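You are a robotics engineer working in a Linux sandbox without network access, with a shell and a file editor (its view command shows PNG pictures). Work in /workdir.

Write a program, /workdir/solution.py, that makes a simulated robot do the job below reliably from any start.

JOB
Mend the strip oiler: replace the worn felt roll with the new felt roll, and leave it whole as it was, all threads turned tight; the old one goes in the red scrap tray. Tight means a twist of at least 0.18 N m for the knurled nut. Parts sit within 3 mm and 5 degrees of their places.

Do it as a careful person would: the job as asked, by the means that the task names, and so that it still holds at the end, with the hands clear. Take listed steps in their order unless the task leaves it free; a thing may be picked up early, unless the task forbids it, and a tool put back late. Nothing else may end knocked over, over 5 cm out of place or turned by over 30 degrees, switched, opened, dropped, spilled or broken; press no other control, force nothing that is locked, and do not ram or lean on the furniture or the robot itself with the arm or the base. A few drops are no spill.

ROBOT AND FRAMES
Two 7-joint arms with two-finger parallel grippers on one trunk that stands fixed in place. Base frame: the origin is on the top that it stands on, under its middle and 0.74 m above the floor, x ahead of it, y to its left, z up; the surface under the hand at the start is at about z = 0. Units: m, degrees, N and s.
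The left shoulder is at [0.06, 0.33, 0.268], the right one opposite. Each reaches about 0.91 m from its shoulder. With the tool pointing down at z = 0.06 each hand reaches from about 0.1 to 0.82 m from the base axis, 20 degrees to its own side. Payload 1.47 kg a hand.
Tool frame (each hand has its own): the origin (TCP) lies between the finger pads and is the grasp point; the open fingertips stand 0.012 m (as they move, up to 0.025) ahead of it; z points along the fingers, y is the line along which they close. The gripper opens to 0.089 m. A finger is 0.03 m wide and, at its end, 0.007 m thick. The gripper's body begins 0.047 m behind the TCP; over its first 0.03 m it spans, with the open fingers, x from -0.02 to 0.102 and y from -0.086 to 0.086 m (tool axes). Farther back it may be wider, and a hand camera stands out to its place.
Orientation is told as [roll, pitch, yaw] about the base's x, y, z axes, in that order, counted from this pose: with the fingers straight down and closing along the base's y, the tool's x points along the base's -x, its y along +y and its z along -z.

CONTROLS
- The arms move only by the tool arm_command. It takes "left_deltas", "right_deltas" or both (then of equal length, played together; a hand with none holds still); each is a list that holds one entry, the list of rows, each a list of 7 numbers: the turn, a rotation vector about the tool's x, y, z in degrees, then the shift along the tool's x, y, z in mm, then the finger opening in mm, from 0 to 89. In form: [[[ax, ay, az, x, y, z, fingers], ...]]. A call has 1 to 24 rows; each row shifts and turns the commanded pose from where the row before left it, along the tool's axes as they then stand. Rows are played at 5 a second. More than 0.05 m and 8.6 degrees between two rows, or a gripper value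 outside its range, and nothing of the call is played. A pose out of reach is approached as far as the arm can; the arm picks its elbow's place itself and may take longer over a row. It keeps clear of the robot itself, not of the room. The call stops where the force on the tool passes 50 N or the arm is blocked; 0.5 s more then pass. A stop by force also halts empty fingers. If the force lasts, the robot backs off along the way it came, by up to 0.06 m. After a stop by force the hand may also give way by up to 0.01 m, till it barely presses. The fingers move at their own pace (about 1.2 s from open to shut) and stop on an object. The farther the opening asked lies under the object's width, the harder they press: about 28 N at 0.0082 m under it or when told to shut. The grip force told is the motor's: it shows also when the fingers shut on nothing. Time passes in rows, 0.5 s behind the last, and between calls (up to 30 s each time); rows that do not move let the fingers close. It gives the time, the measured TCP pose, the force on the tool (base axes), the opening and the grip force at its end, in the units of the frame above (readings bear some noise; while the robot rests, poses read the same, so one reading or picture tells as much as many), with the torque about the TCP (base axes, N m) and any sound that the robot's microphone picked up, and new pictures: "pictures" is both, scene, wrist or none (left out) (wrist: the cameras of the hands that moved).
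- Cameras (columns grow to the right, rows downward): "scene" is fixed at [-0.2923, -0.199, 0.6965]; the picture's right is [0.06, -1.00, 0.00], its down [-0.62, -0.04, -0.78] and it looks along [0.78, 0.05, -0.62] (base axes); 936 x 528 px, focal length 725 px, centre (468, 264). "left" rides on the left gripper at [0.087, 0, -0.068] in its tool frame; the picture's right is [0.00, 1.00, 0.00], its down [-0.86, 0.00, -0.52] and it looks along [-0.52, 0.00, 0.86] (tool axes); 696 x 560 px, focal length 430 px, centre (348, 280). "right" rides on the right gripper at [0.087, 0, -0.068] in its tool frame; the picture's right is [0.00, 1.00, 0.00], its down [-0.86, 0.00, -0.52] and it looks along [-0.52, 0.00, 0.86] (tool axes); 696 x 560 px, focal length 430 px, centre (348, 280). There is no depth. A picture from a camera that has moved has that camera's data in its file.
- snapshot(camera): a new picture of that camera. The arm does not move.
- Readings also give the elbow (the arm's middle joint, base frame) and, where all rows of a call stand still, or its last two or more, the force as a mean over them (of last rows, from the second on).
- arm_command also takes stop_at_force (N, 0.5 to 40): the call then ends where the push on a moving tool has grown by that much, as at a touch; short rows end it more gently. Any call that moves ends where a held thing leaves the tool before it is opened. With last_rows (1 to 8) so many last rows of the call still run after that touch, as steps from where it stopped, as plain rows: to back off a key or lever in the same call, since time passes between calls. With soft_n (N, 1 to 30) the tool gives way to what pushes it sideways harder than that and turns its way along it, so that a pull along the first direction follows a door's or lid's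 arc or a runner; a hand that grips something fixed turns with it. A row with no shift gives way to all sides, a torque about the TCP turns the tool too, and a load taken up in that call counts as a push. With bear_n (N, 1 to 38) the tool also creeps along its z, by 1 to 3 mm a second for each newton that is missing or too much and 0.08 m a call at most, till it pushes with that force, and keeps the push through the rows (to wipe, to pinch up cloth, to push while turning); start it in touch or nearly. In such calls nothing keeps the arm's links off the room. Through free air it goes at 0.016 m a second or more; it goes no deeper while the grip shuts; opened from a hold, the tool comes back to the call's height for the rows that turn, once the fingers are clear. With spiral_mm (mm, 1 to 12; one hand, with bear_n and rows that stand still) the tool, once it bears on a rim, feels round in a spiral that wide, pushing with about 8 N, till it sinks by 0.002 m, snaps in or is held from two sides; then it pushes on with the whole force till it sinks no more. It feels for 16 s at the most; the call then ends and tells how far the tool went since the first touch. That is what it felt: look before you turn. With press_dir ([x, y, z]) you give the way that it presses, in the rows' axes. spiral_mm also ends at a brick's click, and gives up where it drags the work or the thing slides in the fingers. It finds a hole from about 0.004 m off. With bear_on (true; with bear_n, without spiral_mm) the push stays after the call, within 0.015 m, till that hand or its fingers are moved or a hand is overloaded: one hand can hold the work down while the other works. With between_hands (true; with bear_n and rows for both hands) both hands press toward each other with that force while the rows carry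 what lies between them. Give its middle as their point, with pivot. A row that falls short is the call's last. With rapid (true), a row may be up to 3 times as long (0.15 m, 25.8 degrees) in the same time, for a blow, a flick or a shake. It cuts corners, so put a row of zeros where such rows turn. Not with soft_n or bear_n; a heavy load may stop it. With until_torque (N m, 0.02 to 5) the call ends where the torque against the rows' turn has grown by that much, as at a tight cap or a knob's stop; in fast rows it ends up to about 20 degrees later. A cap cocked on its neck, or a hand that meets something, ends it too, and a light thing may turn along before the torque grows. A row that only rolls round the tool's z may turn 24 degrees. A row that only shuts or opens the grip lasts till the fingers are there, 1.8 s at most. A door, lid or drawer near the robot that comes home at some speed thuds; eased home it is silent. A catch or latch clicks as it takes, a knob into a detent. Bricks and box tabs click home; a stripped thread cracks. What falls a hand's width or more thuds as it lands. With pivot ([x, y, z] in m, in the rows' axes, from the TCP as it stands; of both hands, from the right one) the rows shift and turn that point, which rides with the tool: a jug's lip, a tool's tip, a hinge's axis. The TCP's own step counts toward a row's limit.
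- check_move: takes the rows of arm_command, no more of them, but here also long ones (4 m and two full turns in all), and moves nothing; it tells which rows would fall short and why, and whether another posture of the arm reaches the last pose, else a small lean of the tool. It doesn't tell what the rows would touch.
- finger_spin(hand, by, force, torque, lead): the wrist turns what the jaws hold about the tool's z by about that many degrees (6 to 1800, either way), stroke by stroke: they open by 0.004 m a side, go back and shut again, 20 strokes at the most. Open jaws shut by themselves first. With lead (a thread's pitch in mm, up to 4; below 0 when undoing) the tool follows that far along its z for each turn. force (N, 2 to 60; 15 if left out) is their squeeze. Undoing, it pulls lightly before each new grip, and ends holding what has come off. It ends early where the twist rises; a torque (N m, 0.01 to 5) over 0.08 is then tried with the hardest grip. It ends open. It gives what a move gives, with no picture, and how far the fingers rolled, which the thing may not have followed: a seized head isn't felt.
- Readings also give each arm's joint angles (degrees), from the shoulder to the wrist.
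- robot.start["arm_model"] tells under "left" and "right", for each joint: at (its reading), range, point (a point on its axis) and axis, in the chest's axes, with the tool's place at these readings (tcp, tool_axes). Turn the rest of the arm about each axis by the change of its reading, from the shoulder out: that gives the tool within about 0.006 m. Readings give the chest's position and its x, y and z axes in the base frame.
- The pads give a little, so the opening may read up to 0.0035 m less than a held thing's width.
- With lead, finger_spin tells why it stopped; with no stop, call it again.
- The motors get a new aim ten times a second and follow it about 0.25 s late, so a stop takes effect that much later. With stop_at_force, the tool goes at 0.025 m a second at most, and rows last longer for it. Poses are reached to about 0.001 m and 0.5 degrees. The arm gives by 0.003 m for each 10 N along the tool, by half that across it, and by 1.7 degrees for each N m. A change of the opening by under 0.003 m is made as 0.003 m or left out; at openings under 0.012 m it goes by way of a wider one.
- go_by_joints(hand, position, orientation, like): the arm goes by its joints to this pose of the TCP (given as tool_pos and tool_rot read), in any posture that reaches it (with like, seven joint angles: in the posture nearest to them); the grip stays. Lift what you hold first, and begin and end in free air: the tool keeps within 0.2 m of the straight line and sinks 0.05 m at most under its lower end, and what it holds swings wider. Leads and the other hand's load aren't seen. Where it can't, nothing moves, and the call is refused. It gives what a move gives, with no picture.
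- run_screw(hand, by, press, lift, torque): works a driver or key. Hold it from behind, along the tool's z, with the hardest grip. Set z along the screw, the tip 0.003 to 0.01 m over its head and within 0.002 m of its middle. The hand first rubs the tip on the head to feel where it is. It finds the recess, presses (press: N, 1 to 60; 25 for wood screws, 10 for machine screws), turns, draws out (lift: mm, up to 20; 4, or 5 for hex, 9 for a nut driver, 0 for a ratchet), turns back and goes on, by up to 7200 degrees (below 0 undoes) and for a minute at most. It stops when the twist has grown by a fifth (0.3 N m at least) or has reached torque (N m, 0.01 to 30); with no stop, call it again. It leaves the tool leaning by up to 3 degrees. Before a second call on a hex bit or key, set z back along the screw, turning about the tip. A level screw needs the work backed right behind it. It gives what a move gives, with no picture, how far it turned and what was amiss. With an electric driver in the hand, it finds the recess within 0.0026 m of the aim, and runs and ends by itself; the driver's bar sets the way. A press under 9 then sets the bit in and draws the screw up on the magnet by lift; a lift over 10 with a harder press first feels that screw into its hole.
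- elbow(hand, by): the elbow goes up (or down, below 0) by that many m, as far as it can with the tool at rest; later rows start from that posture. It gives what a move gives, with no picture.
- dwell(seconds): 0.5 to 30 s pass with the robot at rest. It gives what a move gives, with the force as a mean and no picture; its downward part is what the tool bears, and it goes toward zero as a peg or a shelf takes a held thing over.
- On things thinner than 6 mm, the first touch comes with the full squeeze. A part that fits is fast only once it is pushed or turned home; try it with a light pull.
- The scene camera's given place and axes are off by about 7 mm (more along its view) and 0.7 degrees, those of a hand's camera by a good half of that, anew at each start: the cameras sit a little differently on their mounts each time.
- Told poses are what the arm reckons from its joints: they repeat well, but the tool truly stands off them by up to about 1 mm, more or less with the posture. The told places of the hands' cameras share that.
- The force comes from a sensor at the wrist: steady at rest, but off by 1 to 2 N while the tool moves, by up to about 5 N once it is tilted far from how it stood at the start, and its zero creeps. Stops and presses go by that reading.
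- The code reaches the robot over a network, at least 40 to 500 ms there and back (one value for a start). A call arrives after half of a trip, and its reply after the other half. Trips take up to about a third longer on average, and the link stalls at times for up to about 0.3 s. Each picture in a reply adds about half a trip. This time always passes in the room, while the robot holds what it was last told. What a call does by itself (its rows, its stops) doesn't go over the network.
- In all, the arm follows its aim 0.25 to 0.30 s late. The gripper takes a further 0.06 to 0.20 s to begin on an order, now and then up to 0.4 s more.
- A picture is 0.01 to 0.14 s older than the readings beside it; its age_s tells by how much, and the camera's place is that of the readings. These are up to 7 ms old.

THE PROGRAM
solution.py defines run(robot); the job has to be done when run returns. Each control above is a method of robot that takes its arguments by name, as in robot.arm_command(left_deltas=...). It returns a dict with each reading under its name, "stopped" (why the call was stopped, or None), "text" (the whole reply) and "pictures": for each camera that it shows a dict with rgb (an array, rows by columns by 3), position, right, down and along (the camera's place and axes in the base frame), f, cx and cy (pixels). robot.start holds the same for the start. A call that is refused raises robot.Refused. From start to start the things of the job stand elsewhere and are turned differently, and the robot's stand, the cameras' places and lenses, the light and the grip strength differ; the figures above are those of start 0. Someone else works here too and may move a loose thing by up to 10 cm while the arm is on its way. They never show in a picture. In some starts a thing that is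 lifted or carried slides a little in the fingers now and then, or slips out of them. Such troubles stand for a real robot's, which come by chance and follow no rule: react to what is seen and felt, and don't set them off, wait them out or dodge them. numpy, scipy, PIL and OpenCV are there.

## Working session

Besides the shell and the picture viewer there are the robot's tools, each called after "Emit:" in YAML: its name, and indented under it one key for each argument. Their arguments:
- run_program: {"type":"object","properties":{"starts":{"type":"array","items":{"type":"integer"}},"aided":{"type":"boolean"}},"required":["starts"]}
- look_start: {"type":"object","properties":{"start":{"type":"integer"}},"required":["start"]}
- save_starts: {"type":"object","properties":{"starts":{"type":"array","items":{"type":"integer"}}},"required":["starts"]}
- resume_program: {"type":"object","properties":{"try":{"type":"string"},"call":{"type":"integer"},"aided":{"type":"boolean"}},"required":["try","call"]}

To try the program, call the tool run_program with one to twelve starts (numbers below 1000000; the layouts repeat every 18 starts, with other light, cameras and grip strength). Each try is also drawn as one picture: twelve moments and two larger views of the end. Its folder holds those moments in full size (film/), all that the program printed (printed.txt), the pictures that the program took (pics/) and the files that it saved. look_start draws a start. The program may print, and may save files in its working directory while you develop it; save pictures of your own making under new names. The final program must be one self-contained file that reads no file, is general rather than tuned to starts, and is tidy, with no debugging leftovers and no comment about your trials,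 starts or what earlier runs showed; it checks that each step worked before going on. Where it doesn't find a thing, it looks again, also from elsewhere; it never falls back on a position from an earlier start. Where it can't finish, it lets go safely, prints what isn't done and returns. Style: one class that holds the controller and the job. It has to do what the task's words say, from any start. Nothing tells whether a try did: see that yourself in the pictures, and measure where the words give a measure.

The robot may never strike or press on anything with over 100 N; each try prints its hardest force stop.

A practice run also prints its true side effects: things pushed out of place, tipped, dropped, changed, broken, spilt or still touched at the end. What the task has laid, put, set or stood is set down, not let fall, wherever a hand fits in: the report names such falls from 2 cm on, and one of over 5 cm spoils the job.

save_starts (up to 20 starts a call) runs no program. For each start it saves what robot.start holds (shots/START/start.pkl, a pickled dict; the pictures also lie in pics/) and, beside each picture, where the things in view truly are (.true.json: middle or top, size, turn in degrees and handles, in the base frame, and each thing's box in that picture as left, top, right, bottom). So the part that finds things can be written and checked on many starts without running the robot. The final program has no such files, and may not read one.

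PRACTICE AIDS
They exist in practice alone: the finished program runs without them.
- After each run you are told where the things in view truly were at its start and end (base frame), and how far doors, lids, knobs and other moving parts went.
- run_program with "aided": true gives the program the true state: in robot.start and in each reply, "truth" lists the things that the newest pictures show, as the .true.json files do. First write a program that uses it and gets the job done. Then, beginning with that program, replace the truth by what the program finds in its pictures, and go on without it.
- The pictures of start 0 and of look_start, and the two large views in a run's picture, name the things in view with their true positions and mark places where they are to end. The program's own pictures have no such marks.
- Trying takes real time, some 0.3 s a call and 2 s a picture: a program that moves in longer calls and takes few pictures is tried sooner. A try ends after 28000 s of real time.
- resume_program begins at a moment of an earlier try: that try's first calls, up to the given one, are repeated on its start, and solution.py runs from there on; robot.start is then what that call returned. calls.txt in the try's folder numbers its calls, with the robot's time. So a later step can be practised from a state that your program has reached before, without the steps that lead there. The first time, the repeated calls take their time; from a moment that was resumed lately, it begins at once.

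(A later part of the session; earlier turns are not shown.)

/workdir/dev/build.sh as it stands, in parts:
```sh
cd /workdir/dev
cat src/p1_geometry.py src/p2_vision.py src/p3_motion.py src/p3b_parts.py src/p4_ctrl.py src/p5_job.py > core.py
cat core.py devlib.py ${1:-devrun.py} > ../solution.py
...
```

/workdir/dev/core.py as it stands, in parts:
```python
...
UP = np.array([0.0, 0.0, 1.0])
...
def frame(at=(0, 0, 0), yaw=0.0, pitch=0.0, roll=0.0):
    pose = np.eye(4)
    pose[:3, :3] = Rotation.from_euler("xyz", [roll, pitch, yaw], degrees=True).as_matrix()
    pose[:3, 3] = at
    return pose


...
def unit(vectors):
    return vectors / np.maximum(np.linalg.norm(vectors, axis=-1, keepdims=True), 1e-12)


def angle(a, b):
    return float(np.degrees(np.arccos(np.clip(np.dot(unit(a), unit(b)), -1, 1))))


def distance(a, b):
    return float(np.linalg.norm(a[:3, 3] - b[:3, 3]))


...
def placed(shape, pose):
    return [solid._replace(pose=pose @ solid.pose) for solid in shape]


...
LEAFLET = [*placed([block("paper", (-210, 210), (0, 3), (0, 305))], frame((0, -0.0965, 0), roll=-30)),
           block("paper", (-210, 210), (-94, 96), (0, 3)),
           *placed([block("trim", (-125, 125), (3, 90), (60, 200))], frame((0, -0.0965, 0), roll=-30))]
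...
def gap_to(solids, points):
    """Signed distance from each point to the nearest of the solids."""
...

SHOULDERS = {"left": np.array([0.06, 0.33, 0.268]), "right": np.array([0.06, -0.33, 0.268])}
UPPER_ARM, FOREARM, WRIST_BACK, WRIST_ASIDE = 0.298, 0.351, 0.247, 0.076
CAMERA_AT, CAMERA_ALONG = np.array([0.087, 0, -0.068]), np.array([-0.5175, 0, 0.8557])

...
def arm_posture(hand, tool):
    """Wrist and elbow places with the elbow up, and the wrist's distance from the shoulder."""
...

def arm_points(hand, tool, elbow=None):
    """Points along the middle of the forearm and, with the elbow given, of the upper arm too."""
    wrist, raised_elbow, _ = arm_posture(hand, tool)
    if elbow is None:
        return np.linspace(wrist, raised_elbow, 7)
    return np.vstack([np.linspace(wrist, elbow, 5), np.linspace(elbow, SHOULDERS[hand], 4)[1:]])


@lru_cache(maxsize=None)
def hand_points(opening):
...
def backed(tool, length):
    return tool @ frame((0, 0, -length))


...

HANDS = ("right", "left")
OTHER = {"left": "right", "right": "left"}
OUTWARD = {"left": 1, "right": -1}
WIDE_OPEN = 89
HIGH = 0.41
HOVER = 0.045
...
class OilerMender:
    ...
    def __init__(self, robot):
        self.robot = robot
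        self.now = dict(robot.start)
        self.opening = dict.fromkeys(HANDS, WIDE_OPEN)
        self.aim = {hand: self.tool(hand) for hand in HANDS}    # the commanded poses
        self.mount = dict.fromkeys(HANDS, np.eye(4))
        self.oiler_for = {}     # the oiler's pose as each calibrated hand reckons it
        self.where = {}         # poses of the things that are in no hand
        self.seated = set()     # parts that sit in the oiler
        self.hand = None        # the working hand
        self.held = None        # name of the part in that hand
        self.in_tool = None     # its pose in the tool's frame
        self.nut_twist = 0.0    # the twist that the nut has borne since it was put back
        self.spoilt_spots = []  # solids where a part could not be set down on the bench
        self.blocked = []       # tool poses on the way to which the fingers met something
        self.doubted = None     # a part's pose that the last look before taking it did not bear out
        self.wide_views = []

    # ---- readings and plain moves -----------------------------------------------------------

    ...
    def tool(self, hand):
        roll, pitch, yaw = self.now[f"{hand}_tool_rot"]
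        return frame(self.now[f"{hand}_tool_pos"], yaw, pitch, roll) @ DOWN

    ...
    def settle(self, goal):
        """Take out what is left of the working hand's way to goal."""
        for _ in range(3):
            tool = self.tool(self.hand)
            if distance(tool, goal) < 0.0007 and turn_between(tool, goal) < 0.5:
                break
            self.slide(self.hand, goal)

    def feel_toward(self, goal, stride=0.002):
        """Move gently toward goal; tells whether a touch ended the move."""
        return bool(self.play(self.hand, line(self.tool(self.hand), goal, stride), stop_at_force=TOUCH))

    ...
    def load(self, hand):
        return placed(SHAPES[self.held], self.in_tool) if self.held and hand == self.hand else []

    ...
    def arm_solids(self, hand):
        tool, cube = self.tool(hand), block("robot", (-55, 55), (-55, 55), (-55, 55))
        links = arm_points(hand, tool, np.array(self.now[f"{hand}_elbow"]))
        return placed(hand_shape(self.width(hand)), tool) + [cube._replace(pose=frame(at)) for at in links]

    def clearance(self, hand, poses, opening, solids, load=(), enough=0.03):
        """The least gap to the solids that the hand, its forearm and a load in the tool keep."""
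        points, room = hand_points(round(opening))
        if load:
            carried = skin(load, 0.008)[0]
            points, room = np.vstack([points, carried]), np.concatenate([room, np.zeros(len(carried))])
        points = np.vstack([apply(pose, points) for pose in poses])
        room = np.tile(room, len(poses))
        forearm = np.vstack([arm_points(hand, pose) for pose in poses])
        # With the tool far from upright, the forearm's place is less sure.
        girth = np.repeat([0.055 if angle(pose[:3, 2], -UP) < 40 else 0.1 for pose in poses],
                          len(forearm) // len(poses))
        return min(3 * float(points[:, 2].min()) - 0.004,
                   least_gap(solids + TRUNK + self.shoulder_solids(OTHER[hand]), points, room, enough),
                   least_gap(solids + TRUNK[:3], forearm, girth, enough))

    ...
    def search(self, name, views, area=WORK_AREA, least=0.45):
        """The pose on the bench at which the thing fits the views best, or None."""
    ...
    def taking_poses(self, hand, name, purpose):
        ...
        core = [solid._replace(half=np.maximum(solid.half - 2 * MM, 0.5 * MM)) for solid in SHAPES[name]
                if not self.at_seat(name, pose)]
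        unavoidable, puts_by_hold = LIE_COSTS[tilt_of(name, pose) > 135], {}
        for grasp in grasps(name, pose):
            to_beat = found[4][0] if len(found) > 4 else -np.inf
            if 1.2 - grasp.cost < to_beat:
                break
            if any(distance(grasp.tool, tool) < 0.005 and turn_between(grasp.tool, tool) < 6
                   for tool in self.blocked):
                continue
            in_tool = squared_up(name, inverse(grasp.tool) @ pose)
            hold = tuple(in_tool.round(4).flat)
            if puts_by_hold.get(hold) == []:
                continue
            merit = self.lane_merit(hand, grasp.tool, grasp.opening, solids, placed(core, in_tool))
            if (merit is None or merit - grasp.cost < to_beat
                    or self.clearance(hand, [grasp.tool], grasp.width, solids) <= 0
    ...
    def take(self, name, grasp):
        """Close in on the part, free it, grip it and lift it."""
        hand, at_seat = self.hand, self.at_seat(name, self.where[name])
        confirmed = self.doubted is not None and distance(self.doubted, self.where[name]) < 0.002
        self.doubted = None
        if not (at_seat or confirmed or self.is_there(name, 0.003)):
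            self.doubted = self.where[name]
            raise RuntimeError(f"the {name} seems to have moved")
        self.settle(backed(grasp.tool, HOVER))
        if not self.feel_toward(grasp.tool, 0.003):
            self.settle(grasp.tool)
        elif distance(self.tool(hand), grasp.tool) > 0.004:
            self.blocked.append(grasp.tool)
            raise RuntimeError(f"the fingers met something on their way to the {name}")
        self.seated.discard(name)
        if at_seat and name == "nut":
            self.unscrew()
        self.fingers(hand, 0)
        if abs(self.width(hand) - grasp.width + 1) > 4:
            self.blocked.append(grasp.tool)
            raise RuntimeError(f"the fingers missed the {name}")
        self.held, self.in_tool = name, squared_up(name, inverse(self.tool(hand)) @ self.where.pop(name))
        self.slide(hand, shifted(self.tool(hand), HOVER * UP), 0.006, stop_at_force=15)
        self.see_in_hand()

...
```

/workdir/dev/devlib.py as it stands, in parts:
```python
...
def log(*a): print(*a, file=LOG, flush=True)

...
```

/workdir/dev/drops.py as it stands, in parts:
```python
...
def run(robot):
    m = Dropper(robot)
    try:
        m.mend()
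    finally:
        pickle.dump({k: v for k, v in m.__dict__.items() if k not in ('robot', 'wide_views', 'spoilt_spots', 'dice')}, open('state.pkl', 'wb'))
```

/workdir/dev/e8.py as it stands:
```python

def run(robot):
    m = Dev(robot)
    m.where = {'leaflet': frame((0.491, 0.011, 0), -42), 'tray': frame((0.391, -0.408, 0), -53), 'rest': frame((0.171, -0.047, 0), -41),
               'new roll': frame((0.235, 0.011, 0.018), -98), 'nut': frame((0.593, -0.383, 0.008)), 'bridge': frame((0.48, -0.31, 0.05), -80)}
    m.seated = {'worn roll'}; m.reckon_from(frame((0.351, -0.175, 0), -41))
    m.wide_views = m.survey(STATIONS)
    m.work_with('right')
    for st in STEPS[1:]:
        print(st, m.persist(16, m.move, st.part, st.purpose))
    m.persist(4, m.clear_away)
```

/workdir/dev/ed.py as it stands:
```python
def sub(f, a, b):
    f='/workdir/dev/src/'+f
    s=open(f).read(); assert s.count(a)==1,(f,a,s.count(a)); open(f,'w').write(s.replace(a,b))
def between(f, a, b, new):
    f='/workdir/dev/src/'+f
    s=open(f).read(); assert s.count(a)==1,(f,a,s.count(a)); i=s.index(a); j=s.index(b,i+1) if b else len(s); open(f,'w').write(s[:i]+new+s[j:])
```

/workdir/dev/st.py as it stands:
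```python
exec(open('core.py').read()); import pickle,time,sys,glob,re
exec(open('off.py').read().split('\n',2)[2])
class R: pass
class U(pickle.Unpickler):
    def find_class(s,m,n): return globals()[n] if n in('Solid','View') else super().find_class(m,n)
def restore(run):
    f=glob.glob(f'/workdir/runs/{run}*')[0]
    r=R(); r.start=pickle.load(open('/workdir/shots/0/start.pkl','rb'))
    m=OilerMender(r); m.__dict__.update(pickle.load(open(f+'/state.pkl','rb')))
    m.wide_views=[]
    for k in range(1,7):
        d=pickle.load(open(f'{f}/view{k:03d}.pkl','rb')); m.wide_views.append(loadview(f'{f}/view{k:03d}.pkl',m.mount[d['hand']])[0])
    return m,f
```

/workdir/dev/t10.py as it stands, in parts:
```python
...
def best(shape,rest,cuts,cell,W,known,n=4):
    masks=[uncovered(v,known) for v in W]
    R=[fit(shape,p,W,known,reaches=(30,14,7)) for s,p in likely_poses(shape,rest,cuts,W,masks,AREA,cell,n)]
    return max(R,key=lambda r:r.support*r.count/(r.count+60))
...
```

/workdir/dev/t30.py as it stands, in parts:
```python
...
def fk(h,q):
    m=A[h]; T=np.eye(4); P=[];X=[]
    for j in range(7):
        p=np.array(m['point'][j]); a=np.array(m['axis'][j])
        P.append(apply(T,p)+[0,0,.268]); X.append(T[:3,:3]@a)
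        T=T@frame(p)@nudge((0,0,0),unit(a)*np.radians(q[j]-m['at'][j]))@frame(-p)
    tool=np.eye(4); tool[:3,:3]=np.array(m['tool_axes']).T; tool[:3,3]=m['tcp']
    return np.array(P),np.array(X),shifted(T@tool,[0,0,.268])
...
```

```bash
cd /workdir/dev; cat > t31.py <<'E'
__name__='x'
exec(open('t30.py').read())
rows=[]
for f in sorted(glob.glob('/workdir/runs/0[123]*/log.txt')):
    try: s=pickle.load(open(f.replace('log.txt','state.pkl'),'rb')); lf=s['where']['leaflet']
    except Exception:
        if '032' in f: lf=frame((0.491,0.011,0),-42)
        else: continue
    L=placed(LEAFLET,lf); best=[]
    for l in open(f):
        m=re.search(r' (arm_co|elbow|finger) ([lr]) .* q (\[[^\]]*\])',l)
        if not m: continue
        h={'l':'left','r':'right'}[m[2]]; P,X,tool=fk(h,ast.literal_eval(m[3]))
        if tool[2,3]>.2: continue
        side=unit(np.cross(-X[4]*np.sign(X[4]@(P[3]-P[4])),tool[:3,2]))*OUTWARD[h]
        up=unit(X[4]*np.sign(X[4]@(P[3]-P[4])))
        g=gap_to(L,np.array([P[4]+.08*side+t*up for t in (0,.05,.1)])).min()
        g2=gap_to(L,np.array([P[4]-.08*side+t*up for t in (0,.05,.1)])).min()
        w,e,_=arm_posture(h,tool); sm=unit(np.cross(w-e,tool[:3,2]))*OUTWARD[h]
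        gm=gap_to(L,np.linspace(w,e,7)[:3]+.08*sm).min()
        best.append((round(g,3),round(gm,3),round(g2,3),round(gap_to(L,np.linspace(P[4],P[3],7)).min(),3),round(gap_to(L,np.linspace(w,e,7)).min(),3),round(angle(tool[:3,2],-UP)),h[0],'LEANT' if 'leant' in l else '',f.split('/')[3]))
    if best:
        rows.append(min(best)); rows+= [max(b for b in best if b[7])] if any(b[7] for b in best) else []
        rows.append(min(best,key=lambda b:b[2]))
print('true bulge, model bulge, true other side, true line, model line, tilt')
for r in sorted(set(rows)):
    if r[0]<.075 or r[7] or r[2]<.045: print(*r)
E
python3 t31.py
```

```text
true bulge, model bulge, true other side, true line, model line, tilt
0.01 0.042 0.098 0.037 0.084 55 r LEANT 023_start21
0.032 0.033 0.186 0.103 0.1 46 l  032_start113
0.046 0.046 0.201 0.11 0.118 46 l LEANT 032_start113
0.168 0.231 0.008 0.097 0.154 70 r  023_start21
0.17 0.215 0.026 0.092 0.137 42 l  028_start14
0.226 0.282 0.37 0.299 0.357 69 l LEANT 027_start2
0.331 0.323 0.451 0.375 0.386 1 l LEANT 028_start14
```

```bash
cd /workdir/dev; grep -m2 leant ../runs/027_start2/log.txt | cut -c1-300; cat > t32.py <<'E'
__name__='x'
exec(open('t30.py').read())
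rows=[]
for f in sorted(glob.glob('/workdir/runs/0[23]*/log.txt')):
    best=[]
    for l in open(f):
        m=re.search(r' (arm_co|elbow|finger) ([lr]) .* q (\[[^\]]*\])',l)
        if not m: continue
        h={'l':'left','r':'right'}[m[2]]; P,X,tool=fk(h,ast.literal_eval(m[3]))
        if tool[2,3]>.2: continue
        side=X[5]*(1 if h=='left' else SG)
        w,e,_=arm_posture(h,tool); sm=unit(np.cross(w-e,tool[:3,2]))*OUTWARD[h]
        best.append((round((P[4]+.08*side)[2],3),round((w+.08*sm)[2],3),round(P[4][2],3),round(w[2],3),round(np.linalg.norm(P[4]+.08*side-w-.08*sm),3),round(angle(tool[:3,2],-UP)),h[0],'LEANT' if 'leant' in l else '',f.split('/')[3]))
    if best: rows.append(min(best)); ALL.extend(best)
print('true bulge z, model, true wrist z, model, bulge error, tilt')
for r in sorted(rows)[:14]: print(*r)
for lo,hi in ((0,12),(12,25),(25,40),(40,50),(50,90)):
    e=[b[4] for b in ALL if lo<=b[5]<hi and b[8][:3]>='024']; print(lo,hi,len(e),np.percentile(e,[50,90,99,100]).round(3))
E
python3 - <<'E'
import os; os.chdir('/workdir/dev')
import pickle,numpy as np
A=pickle.load(open('/workdir/shots/0/start.pkl','rb'))['arm_model']; print(A['right']['axis'][5])
SG=-np.sign(A['right']['axis'][5][1]); ALL=[]
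exec(open('t32.py').read())
E
```

```text
   .426 t899.3 arm_co l n24 {'stop_at_force': 4.0} [0.4831, 0.1878, 0.0276] [0.1, 69.7, -168.0] F [-0.9, -0.1, -0.3] M [0.0, 0.02, 0.0] w 0.026 27.6 q [43, 55, 3, 142, 54, -81, 13] stopped in row 24 (left hand): the arm was blocked (hand on something outside); the commanded pose is now the measured 
   .427 t900.7 arm_co l n1  [0.4831, 0.1879, 0.0277] [0.1, 69.7, -168.0] F [-0.9, -0.1, 0.2] M [0.0, 0.01, -0.01] w 0.038 0.0 q [43, 55, 3, 142, 54, -81, 13]  {'the left wrist leant on something, up to 8 N': '', 'hardest press of base, trunk or arm so far': '56 N', 'stops so far': 1}
[-0.3206, 0.9472, 0.0012]
true bulge z, model, true wrist z, model, bulge error, tilt
0.06 0.087 0.043 0.096 0.104 69 l LEANT 027_start2
0.108 0.064 0.16 0.108 0.056 70 l  023_start21
0.11 0.099 0.161 0.13 0.037 73 r  025_start13
0.13 0.109 0.169 0.134 0.044 72 r  028_start22
0.146 0.083 0.181 0.121 0.078 70 l  028_start3
0.149 0.136 0.203 0.193 0.022 46 l LEANT 032_start113
0.153 0.103 0.181 0.133 0.069 70 l  028_start10
0.156 0.096 0.177 0.135 0.076 70 r  023_start6
0.157 0.12 0.183 0.135 0.064 70 r  028_start7
0.169 0.134 0.185 0.15 0.063 70 r  024_start18
0.172 0.104 0.179 0.126 0.095 71 l  028_start2
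0.172 0.137 0.195 0.134 0.068 71 r  023_start26
0.174 0.116 0.185 0.117 0.09 70 l  026_start1
0.176 0.117 0.202 0.151 0.078 64 r  028_start5
0 12 9051 [0.01  0.032 0.066 0.22 ]
12 25 367 [0.018 0.044 0.058 0.21 ]
25 40 277 [0.024 0.046 0.066 0.118]
40 50 50 [0.034 0.057 0.177 0.177]
50 90 180 [0.066 0.101 0.125 0.15 ]
```

```bash
cd /workdir/dev; python3 - <<'E'
from ed import *
between('p3_motion.py','def arm_points(','@lru_cache','''def forearm_points(hand, tool):
    """Points along the middle of the forearm and of the neck that holds the wrist from its outer side."""
    wrist, elbow, _ = arm_posture(hand, tool)
    middle = np.linspace(wrist, elbow, 7)
    outward = OUTWARD[hand] * unit(np.cross(wrist - elbow, tool[:3, 2]))
    return np.vstack([middle, middle[:3] + NECK_ASIDE * outward])


''')
sub('p1_geometry.py','''UPPER_ARM, FOREARM, WRIST_BACK, WRIST_ASIDE = 0.298, 0.351, 0.247, 0.076
''','''UPPER_ARM, FOREARM, WRIST_BACK, WRIST_ASIDE, NECK_ASIDE = 0.298, 0.351, 0.247, 0.076, 0.075
''')
sub('p1_geometry.py','''SHOULDERS = {"left"''','''HANDS = ("right", "left")
OTHER = {"left": "right", "right": "left"}
OUTWARD = {"left": 1, "right": -1}
SHOULDERS = {"left"''')
sub('p4_ctrl.py','''HANDS = ("right", "left")
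OTHER = {"left": "right", "right": "left"}
OUTWARD = {"left": 1, "right": -1}
''','')
sub('p4_ctrl.py','''        links = arm_points(hand, tool, np.array(self.now[f"{hand}_elbow"]))
''','''        wrist, elbow = arm_posture(hand, tool)[0], self.now[f"{hand}_elbow"]
        links = [*np.linspace(wrist, elbow, 5), *np.linspace(elbow, SHOULDERS[hand], 4)[1:]]
''')
sub('p4_ctrl.py','''[arm_points(hand, pose) for pose in poses]''','''[forearm_points(hand, pose) for pose in poses]''')
sub('p4_ctrl.py','''< 40 else 0.1 for''','''< 40 else 0.09 for''')
sub('p5_job.py','''        self.settle(backed(grasp.tool, HOVER))
        if not self.feel_toward(grasp.tool, 0.003):
            self.settle(grasp.tool)
        elif distance(self.tool(hand), grasp.tool) > 0.004:
            self.blocked.append(grasp.tool)
''','''        self.failed_grasps.append(grasp.tool)       # until the fingers have shut on the part
        self.settle(backed(grasp.tool, HOVER))
        if not self.feel_toward(grasp.tool, 0.003):
            self.settle(grasp.tool)
        elif distance(self.tool(hand), grasp.tool) > 0.004:
''')
sub('p5_job.py','''            self.blocked.append(grasp.tool)
            raise RuntimeError(f"the fingers missed the {name}")
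''','''            raise RuntimeError(f"the fingers missed the {name}")
        self.failed_grasps.pop()
''')
sub('p5_job.py','for tool in self.blocked','for tool in self.failed_grasps')
sub('p5_job.py','self.blocked = []','self.failed_grasps = []')
sub('p4_ctrl.py','''        self.spoilt_spots = []  # solids where a part could not be set down on the bench
        self.blocked = []       # tool poses on the way to which the fingers met something
        self.doubted = None     # a part's pose that the last look before taking it did not bear out
''','''        self.doubted = None     # a part's pose that the last look before taking it did not bear out
        self.spoilt_spots = []  # solids where a part could not be set down on the bench
        self.failed_grasps = []
''')
E
grep -n "arm_points\|\.blocked" *.py src/*.py | grep -v "^core\|final_0" | cut -c1-140; sh build.sh e8.py;  awk 'length>110{print FILENAME": "FNR": "length}' core.py
cp o1.txt o1.old; cp o2.txt o2.old; (python3 t11.py 0 1 2 3 4 5 6 7 8 > o1.txt 2>&1 &  python3 t11.py 9 10 11 12 13 14 15 16 17 > o2.txt 2>&1; wait); diff <(cat o1.old o2.old | sed 's/ [0-9]*s / /g') <(cat o1.txt o2.txt| sed 's/ [0-9]*s / /g') | grep '^[<>]'; cat t28.py
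```

```text
e2.py:61:            self.blocked.append(grasp.tool)
e3.py:27:            self.blocked = []
e5.py:12:            if any(distance(grasp.tool, tool) < 0.005 and turn_between(grasp.tool, tool) < 6 for tool in self.blocked):
e6.py:86:            if any(distance(grasp.tool, tool) < 0.005 and turn_between(grasp.tool, tool) < 6 for tool in self.blocked):
src/p3_motion.py:44:def forearm_points(hand, tool):
src/p4_ctrl.py:161:        forearm = np.vstack([forearm_points(hand, pose) for pose in poses])
< start 11 r: nut r1.15 l1.12 [ 0.38 -0.3 ]| bri r1.30 l1.30 [ 0.5 -0.4]| wor r1.30 l0.78 | new r1.22 l1.30 | bri r1.30 l-- | nut r1.30 l0.65 | 
> start 11 r: nut r1.15 l1.12 [ 0.38 -0.3 ]| bri r1.30 l1.30 [ 0.5 -0.4]| wor r1.30 l0.16 | new r1.22 l1.30 | bri r1.30 l-- | nut r1.30 l0.65 | 
# offline: random dropped nut / bridge -> sequence of planned flips
exec(open('st.py').read())
dice=np.random.default_rng(int(sys.argv[1]))
for n in range(int(sys.argv[2])):
    i=int(dice.integers(18)); r=R(); r.start=pickle.load(open(f'/workdir/shots/{i}/start.pkl','rb'))
    m=OilerMender(r); V,T=load(i); m.wide_views=V[:6]; m.where=dict(T); h=m.hand=m.hands_for(apply(T['oiler'],[0,0,.08]))[0]
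    name='nut' if dice.random()<.75 else 'bridge'
    if name=='bridge': m.where.pop('nut')
    while True:
        p=frame(T['oiler'][:3,3]+[*dice.uniform(-.2,.2,2),0],dice.uniform(0,360))@LIES[name][int(dice.integers(1,len(LIES[name])))].pose
        if m.room_round(name,p)>0 and gap_to(TRUNK,p[:3,3])>.03 and (inverse(T['leaflet'])@p)[1,3]<-.1: break
    m.where[name]=p; print(i,name,p[:2,3].round(2),f'room {m.room_round(name,p)*1e3:.0f}',end=': ')
    for k in range(4):
        t0=time.time(); P={x:m.taking_poses(x,name,'bench') for x in HANDS}; me={x:P[x][0][0] if P[x] else -99 for x in HANDS}
        if me[h]<.5 and me[OTHER[h]]>me[h]+.25: h=OTHER[h]
        if not P[h]: print('STUCK',end=''); break
        g=P[h][0][1]; it=squared_up(name,inverse(shifted(g.tool,dice.normal(0,.0005,3)))@m.where[name]); t=tilt_of(name,m.where.pop(name))
        Q=m.putting_poses(h,name,it,'bench',m.sites_for(h,name,'bench'))
        if not Q: print('NOPUT',end=''); break
        pl=Q[0][1]; t2=tilt_of(name,pl)
        print(f'{h[0]} {t:.0f}->{t2:.0f} m{me[h]:.2f} lean {angle(g.tool[:3,2],-UP):.0f}/{angle((pl@inverse(it))[:3,2],-UP):.0f} {time.time()-t0:.0f}s',end=' | ',flush=True)
        if t2<30: break
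        m.where[name]=min(m.lies_like(name,pl),key=lambda x:abs(tilt_of(name,x)-t2))
    print(flush=True)
```

```bash
cd /workdir/dev; (timeout 540 python3 t28.py 1 14 > o1.txt 2>&1 & timeout 540 python3 t28.py 2 14 > o2.txt 2>&1; wait); cat o1.txt o2.txt | sed 's/ lean [0-9/]*//g; s/ [0-9]*s |/ |/g'
```

```text
8 bridge [0.26 0.04] room 50: r 99->28 m-0.19 | 
9 nut [0.14 0.15] room 70: l 90->28 m-1.86 | 
5 nut [ 0.31 -0.29] room 52: r 180->110 m-1.93 | r 90->28 m0.33 | 
13 nut [0.18 0.11] room 0: r 180->110 m-1.92 | r 90->28 m0.33 | 
2 nut [0.34 0.11] room 24: l 180->110 m-1.52 | l 90->28 m0.31 | 
10 bridge [0.66 0.14] room 24: l 99->28 m-0.56 | 
15 nut [0.58 0.2 ] room 44: l 90->100 m-1.61 | l 90->28 m0.08 | 
2 bridge [0.65 0.21] room 40: l 99->28 m-0.43 | 
15 nut [0.45 0.15] room 26: l 90->28 m-1.70 | 
7 nut [ 0.52 -0.2 ] room 34: r 90->28 m-0.62 | 
3 nut [ 0.35 -0.2 ] room 39: r 180->110 m-1.64 | r 90->28 m0.26 | 
5 nut [ 0.35 -0.29] room 27: r 180->110 m-1.98 | r 90->28 m0.33 | 
1 nut [0.35 0.28] room 98: l 90->28 m-0.12 | 
16 bridge [ 0.33 -0.34] room 14: r 99->28 m-0.29 | 
15 nut [0.49 0.15] room 9: l 180->110 m-1.81 | l 90->28 m0.24 | 
11 bridge [ 0.2  -0.24] room 84: l 99->100 m-1.97 | l 99->28 m-1.63 | 
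8 nut [ 0.29 -0.3 ] room 106: r 90->28 m0.33 | 
5 nut [ 0.31 -0.3 ] room 48: r 180->110 m-2.00 | r 90->28 m0.33 | 
3 nut [0.51 0.09] room 28: r 180->110 m-1.81 | r 90->28 m0.26 | 
10 nut [0.44 0.16] room 115: l 180->110 m-1.41 | l 90->28 m0.16 | 
0 nut [ 0.1  -0.13] room 101: r 90->28 m-0.08 | 
9 nut [0.25 0.1 ] room 19: l 90->28 m-1.36 | 
16 nut [ 0.16 -0.25] room 124: r 90->28 m-1.30 | 
15 nut [0.56 0.27] room 110: l 180->110 m-1.55 | l 90->28 m0.24 | 
15 nut [0.51 0.21] room 64: l 180->110 m-1.55 | l 90->28 m0.24 | 
11 nut [ 0.33 -0.2 ] room 22: r 180->110 m-1.59 | r 90->28 m0.33 | 
4 bridge [ 0.44 -0.27] room 38: r 99->28 m-0.07 | 
```

Emit:
resume_program:
  try: "029_start113"
  call: 140
  aided: true

```text
start 113: the program ran to its end; ended at 1392 s after 497 calls; force stops 2, the hardest at 62 N; side effects: none; picture: runs/033_start113/film.png
truly, at the start (base frame, m): new felt roll middle [0.235, 0.011, 0.018], turned -98.0 degrees; oiler bridge middle [0.351, -0.175, 0.114], turned -41.0 degrees; knurled nut middle [0.389, -0.208, 0.108], turned -41.0 degrees; worn felt roll middle [0.351, -0.175, 0.069], turned -41.0 degrees; scrap top [0.391, -0.408, 0.004], turned -53.0 degrees; red scrap tray middle [0.391, -0.408, 0.015], turned -53.0 degrees; leaflet middle [0.491, 0.011, 0.133], turned -42.0 degrees; roll rest middle [0.171, -0.047, 0.017], turned -41.0 degrees
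truly, at the end (base frame, m): new felt roll middle [0.351, -0.175, 0.069], turned -41.0 degrees; oiler bridge middle [0.351, -0.175, 0.114], turned -41.0 degrees; knurled nut middle [0.389, -0.208, 0.108], turned 125.0 degrees; worn felt roll middle [0.392, -0.407, 0.022], turned -113.0 degrees; scrap top [0.391, -0.408, 0.004], turned -53.0 degrees; red scrap tray middle [0.391, -0.408, 0.015], turned -53.0 degrees
Step(part='bridge', purpose='bench', words='take off the bridge') True
Step(part='worn roll', purpose='tray', words='put the worn roll in the scrap tray') True
Step(part='new roll', purpose='seat', words='fit the new roll') True
Trouble: the bridge did not come to rest in its place.
Trouble: the right hand fell short (stopped in row 2 (right hand): the force on the tool passed its limit at 62 N (the readings are from after the stop); the commanded pose is now the measured one).
Trouble: the bridge slipped out of the fingers.
Trouble: the right hand fell short (stopped in row 3 (right hand): the force on the tool changed by as much as was asked; the commanded pose now lies on the row's line, as far along as the tool got).
Trouble: the bridge slipped out of the fingers.
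Trouble: the right hand fell short (stopped in row 2 (right hand): the force on the tool changed by as much as was asked; the commanded pose now lies on the row's line, as far along as the tool got).
Step(part='bridge', purpose='seat', words='put the bridge back') True
Trouble: the nut slipped out of the fingers.
Trouble: the nut slipped out of the fingers.
Step(part='nut', purpose='seat', words='screw the nut on tight') True
```

```bash
cd /workdir; f=runs/033_start113/log.txt; n=$(grep -n "move bridge seat 0" $f | cut -d: -f1); e=$(grep -n "move nut seat 0" $f | cut -d: -f1); awk -v n=$n -v e=$e 'NR>=n && NR<e' $f | grep -v "fit \|PLAN\|taking_poses\|check " | sed -E 's/ q \[[^]]*\]//; s/\{.stops so.*//; s/stopped in row ([0-9]+) \(right hand\): the force on the tool/STOP\1/; s/changed by.*//; s/arm_co r //; s/ t[0-9.]+ / /; s/^ *//; s/.stop_at_force.: //' | awk '/>> take/{p=1} p' | head -62 | cut -c1-190
```

```text
>> take bridge
>> is_there bridge 0.003
.254 view 48
.255 n15 {4.0} [0.5089, -0.2709, 0.0407] [0.2, 0.1, -173.2] F [0.0, -0.5, 0.1] M [0.05, 0.01, 0.01] w 0.0456 0.0  
.256 n1  [0.5096, -0.2715, 0.0408] [0.0, -0.2, -173.2] F [-0.4, -0.6, 0.3] M [0.09, -0.04, 0.02] w 0.0283 27.8  
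.257 n8 {15} [0.5103, -0.2718, 0.0863] [0.0, -0.2, -173.1] F [0.1, -0.3, -2.0] M [0.03, 0.03, 0.01] w 0.0283 28.0  
>> see_in_hand
.258 view 49
HELD bridge true-model in tool [0.9 0.9 0.5] tilt 0 model tilt 0.0
SLID bridge [ 1.4  0.5 -1.5] 1.1
>> put seat
.260 n3  [0.5104, -0.2716, 0.1749] [0.0, -0.2, -173.1] F [-0.3, -0.1, -2.6] M [0.01, -0.04, 0.01] w 0.0283 28.7  
.261 n12  [0.4109, -0.2109, 0.174] [-0.3, 0.4, -89.5] F [-0.2, 0.0, -2.1] M [0.01, -0.01, 0.01] w 0.0283 28.4  
.262 n7  [0.3532, -0.1766, 0.1741] [-0.3, 1.0, -40.7] F [-0.2, -0.2, -2.2] M [0.02, -0.01, 0.02] w 0.0283 28.1  
>> see_in_hand
.263 view 50
HELD bridge true-model in tool [-1.4  0.5  1.8] tilt 1 model tilt 0.2
>> lower seat
.264 n24 {4.0} [0.3536, -0.176, 0.1557] [-0.3, 1.0, -40.8] F [0.1, -0.4, -2.0] M [0.01, 0.0, 0.01] w 0.0283 28.3 STOP11 
>> press_down 20
.265 n20 {'bear_n': 5, 'press_dir': [-0.017452406437283508, 0.005235166368767094, 0.9998339894915751], 'soft_n': 2} [0.3536, -0.1759, 0.1546] [-0.1, -0.4, -40.8] F [-0.5, 0.1, 2.6] M [-0.08,
>> press_down 3
.266 n3 {'bear_n': 5, 'press_dir': [0.006981260297961551, 0.0017452858334771775, 0.9999741076557989], 'spiral_mm': 4} [0.3548, -0.174, 0.1455] [-0.6, 5.0, -43.3] F [0.7, -0.5, -1.8] M [0.02,
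>> press_down 20
.267 n20 {'bear_n': 5, 'press_dir': [-0.08715574274765815, 0.010431935816165413, 0.9961400761043754], 'soft_n': 2} [0.3567, -0.1746, 0.1438] [-1.2, 7.2, -43.2] F [-0.5, -1.9, 3.7] M [0.1, 0.
>> press_down 3
.268 n3 {'bear_n': 5, 'press_dir': [-0.1253332335643042, 0.020777282647379065, 0.9918971141656306], 'spiral_mm': 4} [0.3566, -0.175, 0.1427] [-0.2, 6.7, -47.5] F [7.5, 7.5, -1.4] M [0.35, -0
>> press_down 20
.269 n20 {'bear_n': 5, 'press_dir': [-0.11667073709933316, 0.003466812533370195, 0.9931645988030166], 'soft_n': 2} [0.3585, -0.1734, 0.1423] [-3.7, 6.6, -47.8] F [0.1, 1.7, 3.9] M [0.2, 0.07
>> press_down 3
.270 n3 {'bear_n': 5, 'press_dir': [-0.11493715049286661, 0.06410463751981815, 0.9913021975588638], 'spiral_mm': 4} [0.3615, -0.1708, 0.1412] [-4.9, 5.9, -52.4] F [-1.2, -0.3, 3.3] M [-0.04,
>> press_down 20
.271 n20 {'bear_n': 5, 'press_dir': [-0.10279253678724683, 0.08496445407422058, 0.99106747294254], 'soft_n': 2} [0.3615, -0.1708, 0.1412] [-4.9, 5.9, -52.4] F [-1.1, -0.1, 3.3] M [-0.07, 0.0
HEIGHT bridge seat False 12.0
!! the bridge did not come to rest in its place
.272 n9 {15} [0.3611, -0.171, 0.1414] [-5.2, 5.8, -52.2] F [-0.1, -2.0, -1.8] M [-0.08, 0.0, 0.12] w 0.0283 27.7 STOP3 
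>> move bridge seat 1
>> put seat
.274 n2  [0.3598, -0.1715, 0.1473] [-5.1, 5.7, -52.6] F [1.0, 0.3, -3.9] M [-0.1, 0.02, -0.08] w 0.0283 28.2 STOP2 passed its limit at 62 N (the readings are from after the stop); the comman
!! the right hand fell short (STOP2 passed its limit at 62 N (the readings are from after the stop); the commanded pose is now the measured one)
.275 n9 {15} [0.3597, -0.1715, 0.1474] [-5.0, 5.7, -52.5] F [0.5, 0.5, -3.3] M [-0.11, -0.09, -0.09] w 0.0283 27.4 STOP3 
>> move bridge seat 2
>> put bench
.277 n2  [0.359, -0.173, 0.1746] [-5.0, 6.1, -52.8] F [0.7, 0.9, 3.3] M [0.07, -0.11, -0.02] w 0.0 19.8 STOP2 passed its limit at 56 N (the readings are from after the stop); the commande 
!! the bridge slipped out of the fingers
.278 n1  [0.358, -0.1736, 0.1723] [-5.3, 5.9, -52.9] F [0.4, -1.3, 3.2] M [0.02, -0.1, -0.01] w 0.0384 0.4  
>> move bridge seat 3
>> locate bridge
.280 n2  [0.3559, -0.1749, 0.2265] [-5.3, 5.9, -52.8] F [-0.4, -0.1, -0.2] M [-0.01, -0.05, 0.0] w 0.0379 0.0  
.281 n2  [0.3319, -0.1279, 0.2296] [-0.4, -0.1, -61.8] F [-0.3, -0.5, -0.1] M [0.06, -0.05, 0.02] w 0.0379 0.1  
.282 n1  [0.3309, -0.1281, 0.2151] [-0.4, 0.0, -61.8] F [0.0, -0.5, 0.1] M [0.06, 0.0, 0.01] w 0.0379 0.0  
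.283 n1  [0.3309, -0.1282, 0.2146] [-0.4, 0.0, -61.7] F [-0.1, -0.3, 0.3] M [0.04, -0.01, 0.02] w 0.0888 0.1  
.284 view 51
.286 n12  [0.3907, -0.1465, 0.2135] [0.1, -0.2, -144.6] F [0.1, -0.2, 0.0] M [0.0, 0.01, 0.02] w 0.0888 0.2  
.287 n1  [0.3952, -0.1475, 0.2142] [0.0, 0.0, -151.7] F [-0.1, -0.5, -0.2] M [0.06, -0.03, 0.01] w 0.0888 0.1  
.288 view 52
.290 n12  [0.378, -0.2077, 0.2139] [0.1, -0.2, 125.4] F [0.3, -0.6, -0.2] M [0.06, 0.05, 0.01] w 0.0888 0.1  
.291 n1  [0.3767, -0.2125, 0.2142] [0.0, -0.2, 118.6] F [-0.1, -0.1, 0.2] M [-0.01, -0.02, 0.02] w 0.0888 0.0  
.292 view 53
LOCATED bridge err [ 0.  -0.2  0.7] tilt 8 8
>> is_done bridge seat
NOT is_done bridge
```

```bash
cd /workdir; f=runs/033_start113/log.txt; n=$(grep -n "move bridge seat 3" $f | cut -d: -f1); e=$(grep -n "move nut seat 0" $f | cut -d: -f1); awk -v n=$n -v e=$e 'NR>=n && NR<e' $f | grep -E "LOCATED|!!|HELD|SLID|HEIGHT|stop_at_force|bear_n|>> move|>> put" | sed -E 's/ q \[[^]]*\]//; s/\{.stops so.*//; s/stopped in row ([0-9]+) \(right hand\): the force on the tool/STOP\1/; s/changed by.*//; s/arm_co r //; s/ t[0-9.]+ / /; s/^ *//; s/.stop_at_force.: //; s/.press_dir.: \[[^]]*\]//; s/ M \[[^]]*\]//' | cut -c1-130; echo; echo SLIDS; for f in runs/02[4-8]*/log.txt runs/03*/log.txt; do grep -E "HELD|SLID" $f | grep -B1 SLID | grep -v '^--' | sed 's/^ *//; s/true-model in tool//; s/model tilt/m/' | paste - - | sed "s|^|$(echo $f | cut -d/ -f2 | sed s/start//) |"; done | grep -v "tilt [0-9][0-9]" | cut -c1-130
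```

```text
>> move bridge seat 3
LOCATED bridge err [ 0.  -0.2  0.7] tilt 8 8
.299 n16 {4.0} [0.3583, -0.1743, 0.143] [-4.0, 6.6, -44.1] F [-0.5, -0.1, 0.2] w 0.0461 0.1  
.301 n8 {15} [0.3575, -0.1746, 0.1436] [-4.1, 6.5, -44.1] F [-1.3, -2.6, 0.3] w 0.0283 27.8 STOP3 
!! the right hand fell short (STOP3 
.302 n9 {15} [0.3575, -0.1745, 0.1436] [-4.1, 6.5, -44.3] F [-1.6, -2.5, 0.2] w 0.0283 27.8 STOP3 
>> move bridge seat 4
>> put bench
!! the bridge slipped out of the fingers
>> move bridge seat 5
LOCATED bridge err [0.4 0.2 0.6] tilt 8 8
.329 n15 {4.0} [0.3523, -0.1815, 0.1443] [-3.3, 6.8, -34.1] F [-0.7, 0.3, 0.0] w 0.0463 0.0  
.331 n8 {15} [0.3518, -0.1818, 0.1443] [-3.2, 6.8, -33.7] F [-1.5, -0.7, 0.4] w 0.0283 27.8 STOP2 
!! the right hand fell short (STOP2 
.332 n10 {15} [0.3514, -0.182, 0.1443] [-3.1, 6.8, -33.9] F [-2.5, -0.9, -0.1] w 0.0283 28.0 STOP3 
>> move bridge seat 6
>> put bench
HELD bridge true-model in tool [-1.8 -0.4  8.6] tilt 0 model tilt 0.2
SLID bridge [-1.   0.   7.1] 9.2
.342 n24 {4.0} [0.5132, -0.2757, 0.0494] [0.1, 0.3, 130.0] F [0.3, -0.2, -1.9] w 0.0281 27.7 STOP22 
HEIGHT bridge bench True 1.5
.344 n9 {15} [0.5121, -0.276, 0.0941] [-0.1, 0.7, 130.0] F [0.3, -0.3, 0.0] w 0.0377 0.0  
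.346 n9 {15} [0.5111, -0.276, 0.139] [-0.1, 0.7, 130.0] F [0.0, -0.5, 0.4] w 0.0377 0.0  
>> move bridge seat 7
LOCATED bridge err [ 0.2 -0.3  0. ] tilt 0 0
.366 n16 {4.0} [0.512, -0.2746, 0.041] [0.1, 0.1, 139.5] F [0.1, -0.1, 0.1] w 0.0461 0.1  
.368 n8 {15} [0.5113, -0.2745, 0.0864] [0.0, 0.1, 139.5] F [-0.2, -0.5, -2.0] w 0.0283 27.7  
HELD bridge true-model in tool [ 0.7 -0.   0.4] tilt 0 model tilt 0.0
>> put seat
HELD bridge true-model in tool [ 0.2 -0.  -0.5] tilt 0 model tilt 0.1
SLID bridge [ 0.1  0.1 -2. ] 1.0
.378 n24 {4.0} [0.3519, -0.176, 0.1553] [0.4, 1.0, -40.7] F [0.0, -0.7, -2.3] w 0.0283 27.8 STOP11 
.379 n20 {'bear_n': 5, , 'soft_n': 2} [0.3516, -0.1751, 0.1311] [-0.3, 0.3, -40.6] F [-1.5, -0.1, 4.6] w 0.0283 28.6  
HEIGHT bridge seat True 2.1
.381 n9 {15} [0.3518, -0.1754, 0.174] [-0.4, 0.3, -40.6] F [-0.2, 0.1, -0.1] w 0.0377 0.1  

SLIDS
024_18 HELD bridge  [-0.2  0.5  3.1] tilt 0 m 0.0	SLID bridge [ 0.6 -0.3  2.6] 1.9
024_18 HELD bridge  [ 0.  -1.2 18.8] tilt 0 m 0.0	SLID bridge [-0.7 -0.3 18.2] 0.4
024_20 HELD nut  [0.  1.  3.2] tilt 0 m 0.1	SLID nut [ 0.8 -0.2  3.1] 1.3
024_22 HELD bridge  [-0.1  0.6  4.3] tilt 0 m 0.1	SLID bridge [-0.4  0.2  3.8] 2.8
024_22 HELD bridge  [ 1.  -1.4  3.6] tilt 0 m 0.2	SLID bridge [ 1.1 -0.7  3.2] 2.4
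024_25 HELD new roll  [ 0.2  0.9 -0.6] tilt 0 m 8.0	SLID new roll [ 0.9  0.1 -2. ] 1.0
024_28 HELD nut  [ 1.1  0.3 -0.6] tilt 0 m 0.0	SLID nut [ 1.6  0.5 -1.3] 0.1
025_13 HELD bridge  [-2.   0.4  2.1] tilt 1 m 0.3	SLID bridge [-2.1  0.6  2. ] 11.0
025_21 HELD bridge  [-0.4  0.3  3.4] tilt 0 m 0.3	SLID bridge [-0.5  0.2  3.1] 4.6
025_21 HELD nut  [ 0.2 -0.7 -1.6] tilt 0 m 1.3	SLID nut [ 1.  -0.2 -1.7] 1.4
025_26 HELD bridge  [0.4 0.9 3. ] tilt 0 m 0.2	SLID bridge [0.7 0.7 2.4] 4.3
025_31 HELD bridge  [-0.2 -0.5  4.3] tilt 0 m 0.3	SLID bridge [-0.1  0.4  4.2] 4.2
025_31 HELD bridge  [-0.4 -0.2 19.2] tilt 0 m 0.1	SLID bridge [-0.4  0.1 19.2] 2.1
025_32 HELD bridge  [ 0.3 -0.6  4.9] tilt 0 m 0.1	SLID bridge [-0.4 -0.   4.3] 2.6
025_34 HELD nut  [-0.5 -0.5  2.4] tilt 0 m 0.5	SLID nut [ 0.3 -0.1  2.1] 2.3
025_34 HELD bridge  [0.2 1.5 5.3] tilt 0 m 0.1	SLID bridge [0.  0.3 5.1] 3.1
026_6 HELD bridge  [ 3.3  0.9 28.5] tilt 8 m 0.4	SLID bridge [ 1.7 -0.3 28.4] 7.5
026_8 HELD bridge  [-0.4  1.3 15.8] tilt 1 m 0.0	SLID bridge [-0.5 -0.  15.2] 0.5
027_1 HELD bridge  [ 0.4 -1.  -0.7] tilt 0 m 0.1	SLID bridge [ 0.6 -0.6 -2. ] 0.9
027_12 HELD bridge  [ 0.7 -0.4  6.1] tilt 0 m 0.2	SLID bridge [0.7 0.  6.2] 3.9
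028_12 HELD bridge  [-0.6 -0.4  3.9] tilt 0 m 0.1	SLID bridge [-0.1 -0.2  3. ] 6.2
028_14 HELD nut  [ 1.4 -1.   0.2] tilt 0 m 0.5	SLID nut [ 2.6 -0.  -0.3] 0.3
028_2 HELD bridge  [ 0.9  0.9 -1.3] tilt 0 m 0.2	SLID bridge [ 0.6 -0.2 -2.2] 0.1
028_22 HELD bridge  [ 0.2 -0.8  5.1] tilt 0 m 0.1	SLID bridge [ 0.3 -0.8  5.1] 1.8
028_27 HELD bridge  [0.4 0.  3.2] tilt 0 m 0.1	SLID bridge [ 0.  -0.7  3.1] 2.8
028_3 HELD nut  [0.3 0.1 2.8] tilt 0 m 0.4	SLID nut [0.7 0.1 2.1] 1.4
028_5 HELD bridge  [ 3.2 -0.4 23.3] tilt 5 m 0.1	SLID bridge [ 1.7 -1.6 22.8] 6.0
032_113 HELD new roll  [ 1.5  0.4 -0.2] tilt 0 m 0.0	SLID new roll [ 1.6  0.3 -1.9] 0.5
032_113 HELD bridge  [-0.1  0.9 -0.8] tilt 0 m 0.1	SLID bridge [ 0.7  1.  -2. ] 0.9
033_113 HELD new roll  [ 0.3 -0.6  0.4] tilt 0 m 0.1	SLID new roll [ 1.  -0.1 -1.7] 0.5
033_113 HELD bridge  [0.9 0.9 0.5] tilt 0 m 0.0	SLID bridge [ 1.4  0.5 -1.5] 1.1
033_113 HELD bridge  [-1.8 -0.4  8.6] tilt 0 m 0.2	SLID bridge [-1.   0.   7.1] 9.2
033_113 HELD bridge  [ 0.2 -0.  -0.5] tilt 0 m 0.1	SLID bridge [ 0.1  0.1 -2. ] 1.0
```

```bash
cd /workdir; python3 - <<'E'
import glob,re,collections
C=collections.Counter()
for f in sorted(glob.glob('runs/0[123]*/log.txt')):
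    held=None;n=0;on=False
    for l in open(f):
        if 'HELD' in l: held=l.split('tool')[1].strip()
        if l.startswith('>> lower seat'): on=True;n=0
        if l.startswith('>> press_down'): n+=1
        if 'HEIGHT' in l and on:
            on=False; nm=l.split('HEIGHT')[1].split('seat')[0].strip(); C[nm,n]+=1
            if n and nm!='nut' or n>1: print(f.split('/')[1],nm,'presses',n,l.split('seat')[1].strip(),held)
print(sorted(C.items()))
E
```

```text
023_start13 new roll presses 1 True -0.3 [ 0.3  0.6 -0.5] tilt 0 model tilt 0.1
023_start13 nut presses 7 True 2.8 [-0.1 -0.2 -0.2] tilt 0 model tilt 0.1
023_start18 nut presses 5 True -7.5 [-0.7  0.4  5. ] tilt 49 model tilt 0.1
023_start19 bridge presses 1 True -0.1 [ 0.1  0.1 -0.1] tilt 0 model tilt 0.1
023_start19 nut presses 7 False 7.4 [-1.4  0.5  6.4] tilt 59 model tilt 0.1
023_start19 nut presses 5 True -3.7 [5.7 0.6 4.4] tilt 86 model tilt 0.3
023_start26 new roll presses 3 True 2.4 [ 0.9 -0.8  0.8] tilt 4 model tilt 0.3
023_start27 new roll presses 3 True 3.4 [ 0.8 -0.3  0.5] tilt 16 model tilt 0.3
023_start27 bridge presses 1 True 0.0 [ 0.6 -0.6  0.1] tilt 0 model tilt 0.1
023_start4 bridge presses 1 True 0.4 [-0.6  0.8 -0.4] tilt 0 model tilt 0.3
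023_start4 nut presses 5 True -4.5 [-0.7  0.4  4.9] tilt 56 model tilt 0.1
023_start6 nut presses 5 True 2.0 [-0.4  0.1  3.6] tilt 46 model tilt 0.1
024_start21 new roll presses 1 True -0.8 [ 1.5 -0.2 -0.1] tilt 169 model tilt 0.1
024_start22 bridge presses 1 True 0.9 [ 1.  -1.4  3.6] tilt 0 model tilt 0.2
024_start24 bridge presses 1 True 0.0 [0.2 0.6 0.4] tilt 0 model tilt 0.1
024_start26 bridge presses 1 True 0.2 [-0.6  0.3  0.2] tilt 0 model tilt 0.1
024_start29 bridge presses 3 True -0.1 [-0.9 -1.  -0.6] tilt 0 model tilt 0.0
025_start13 bridge presses 7 False 23.6 [-0.8  0.9  0.2] tilt 0 model tilt 0.1
025_start18 bridge presses 1 True 0.0 [ 0.   0.6 -0. ] tilt 0 model tilt 0.1
025_start21 new roll presses 1 True -0.3 [ 0.4  0.3 -0.3] tilt 170 model tilt 0.2
025_start30 new roll presses 1 True 0.2 [-0.1 -0.8  0.6] tilt 8 model tilt 0.0
025_start30 bridge presses 3 True 2.4 [-0.4 -0.   1.8] tilt 0 model tilt 0.2
025_start32 bridge presses 3 True 0.0 [-0.1  0.1  0.3] tilt 0 model tilt 0.2
025_start9 new roll presses 3 True 3.9 [ 0.7 -1.  -0.5] tilt 17 model tilt 0.1
026_start10 new roll presses 3 True 4.9 [0.6 0.4 0.7] tilt 8 model tilt 0.1
026_start3 new roll presses 1 True 0.2 [ 0.1  0.5 -0.1] tilt 96 model tilt 0.1
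026_start8 bridge presses 1 True 0.3 [ 2.2 -1.  -0.3] tilt 1 model tilt 0.2
027_start12 new roll presses 1 True -0.4 [-0.3  1.1  0.1] tilt 36 model tilt 0.3
027_start17 bridge presses 3 True -0.2 [-0.3  0.1  0.1] tilt 0 model tilt 0.2
028_start12 new roll presses 3 True 2.0 [-0.  -0.5 -0.6] tilt 8 model tilt 0.2
028_start27 new roll presses 3 True 3.5 [-0.6 -0.6 -0.8] tilt 38 model tilt 0.2
028_start3 bridge presses 1 True 0.3 [0.8 0.1 0.2] tilt 0 model tilt 0.2
028_start5 new roll presses 3 True 2.9 [ 0.9  0.3 -0.4] tilt 0 model tilt 0.4
028_start7 bridge presses 1 True -0.2 [ 0.3  0.4 -0.2] tilt 0 model tilt 0.1
031_start113 bridge presses 1 True -0.1 [-0.8 -0.4  0.3] tilt 0 model tilt 0.1
032_start113 new roll presses 3 True 3.7 [-0.4 -0.4  2.1] tilt 1 model tilt 0.1
032_start113 bridge presses 3 True 1.5 [-1.4  0.2  1.4] tilt 1 model tilt 0.2
032_start113 nut presses 3 True -0.3 [-1.3 -0.4  0.4] tilt 0 model tilt 0.2
033_start113 bridge presses 7 False 12.0 [-1.4  0.5  1.8] tilt 1 model tilt 0.2
033_start113 bridge presses 1 True 2.1 [ 0.2 -0.  -0.5] tilt 0 model tilt 0.1
[(('bridge', 0), 40), (('bridge', 1), 12), (('bridge', 3), 5), (('bridge', 7), 2), (('new roll', 0), 43), (('new roll', 1), 6), (('new roll', 3), 8), (('nut', 0), 45), (('nut', 1), 11), (('nut', 3), 1), (('nut', 5), 4), (('nut', 7), 2)]
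```

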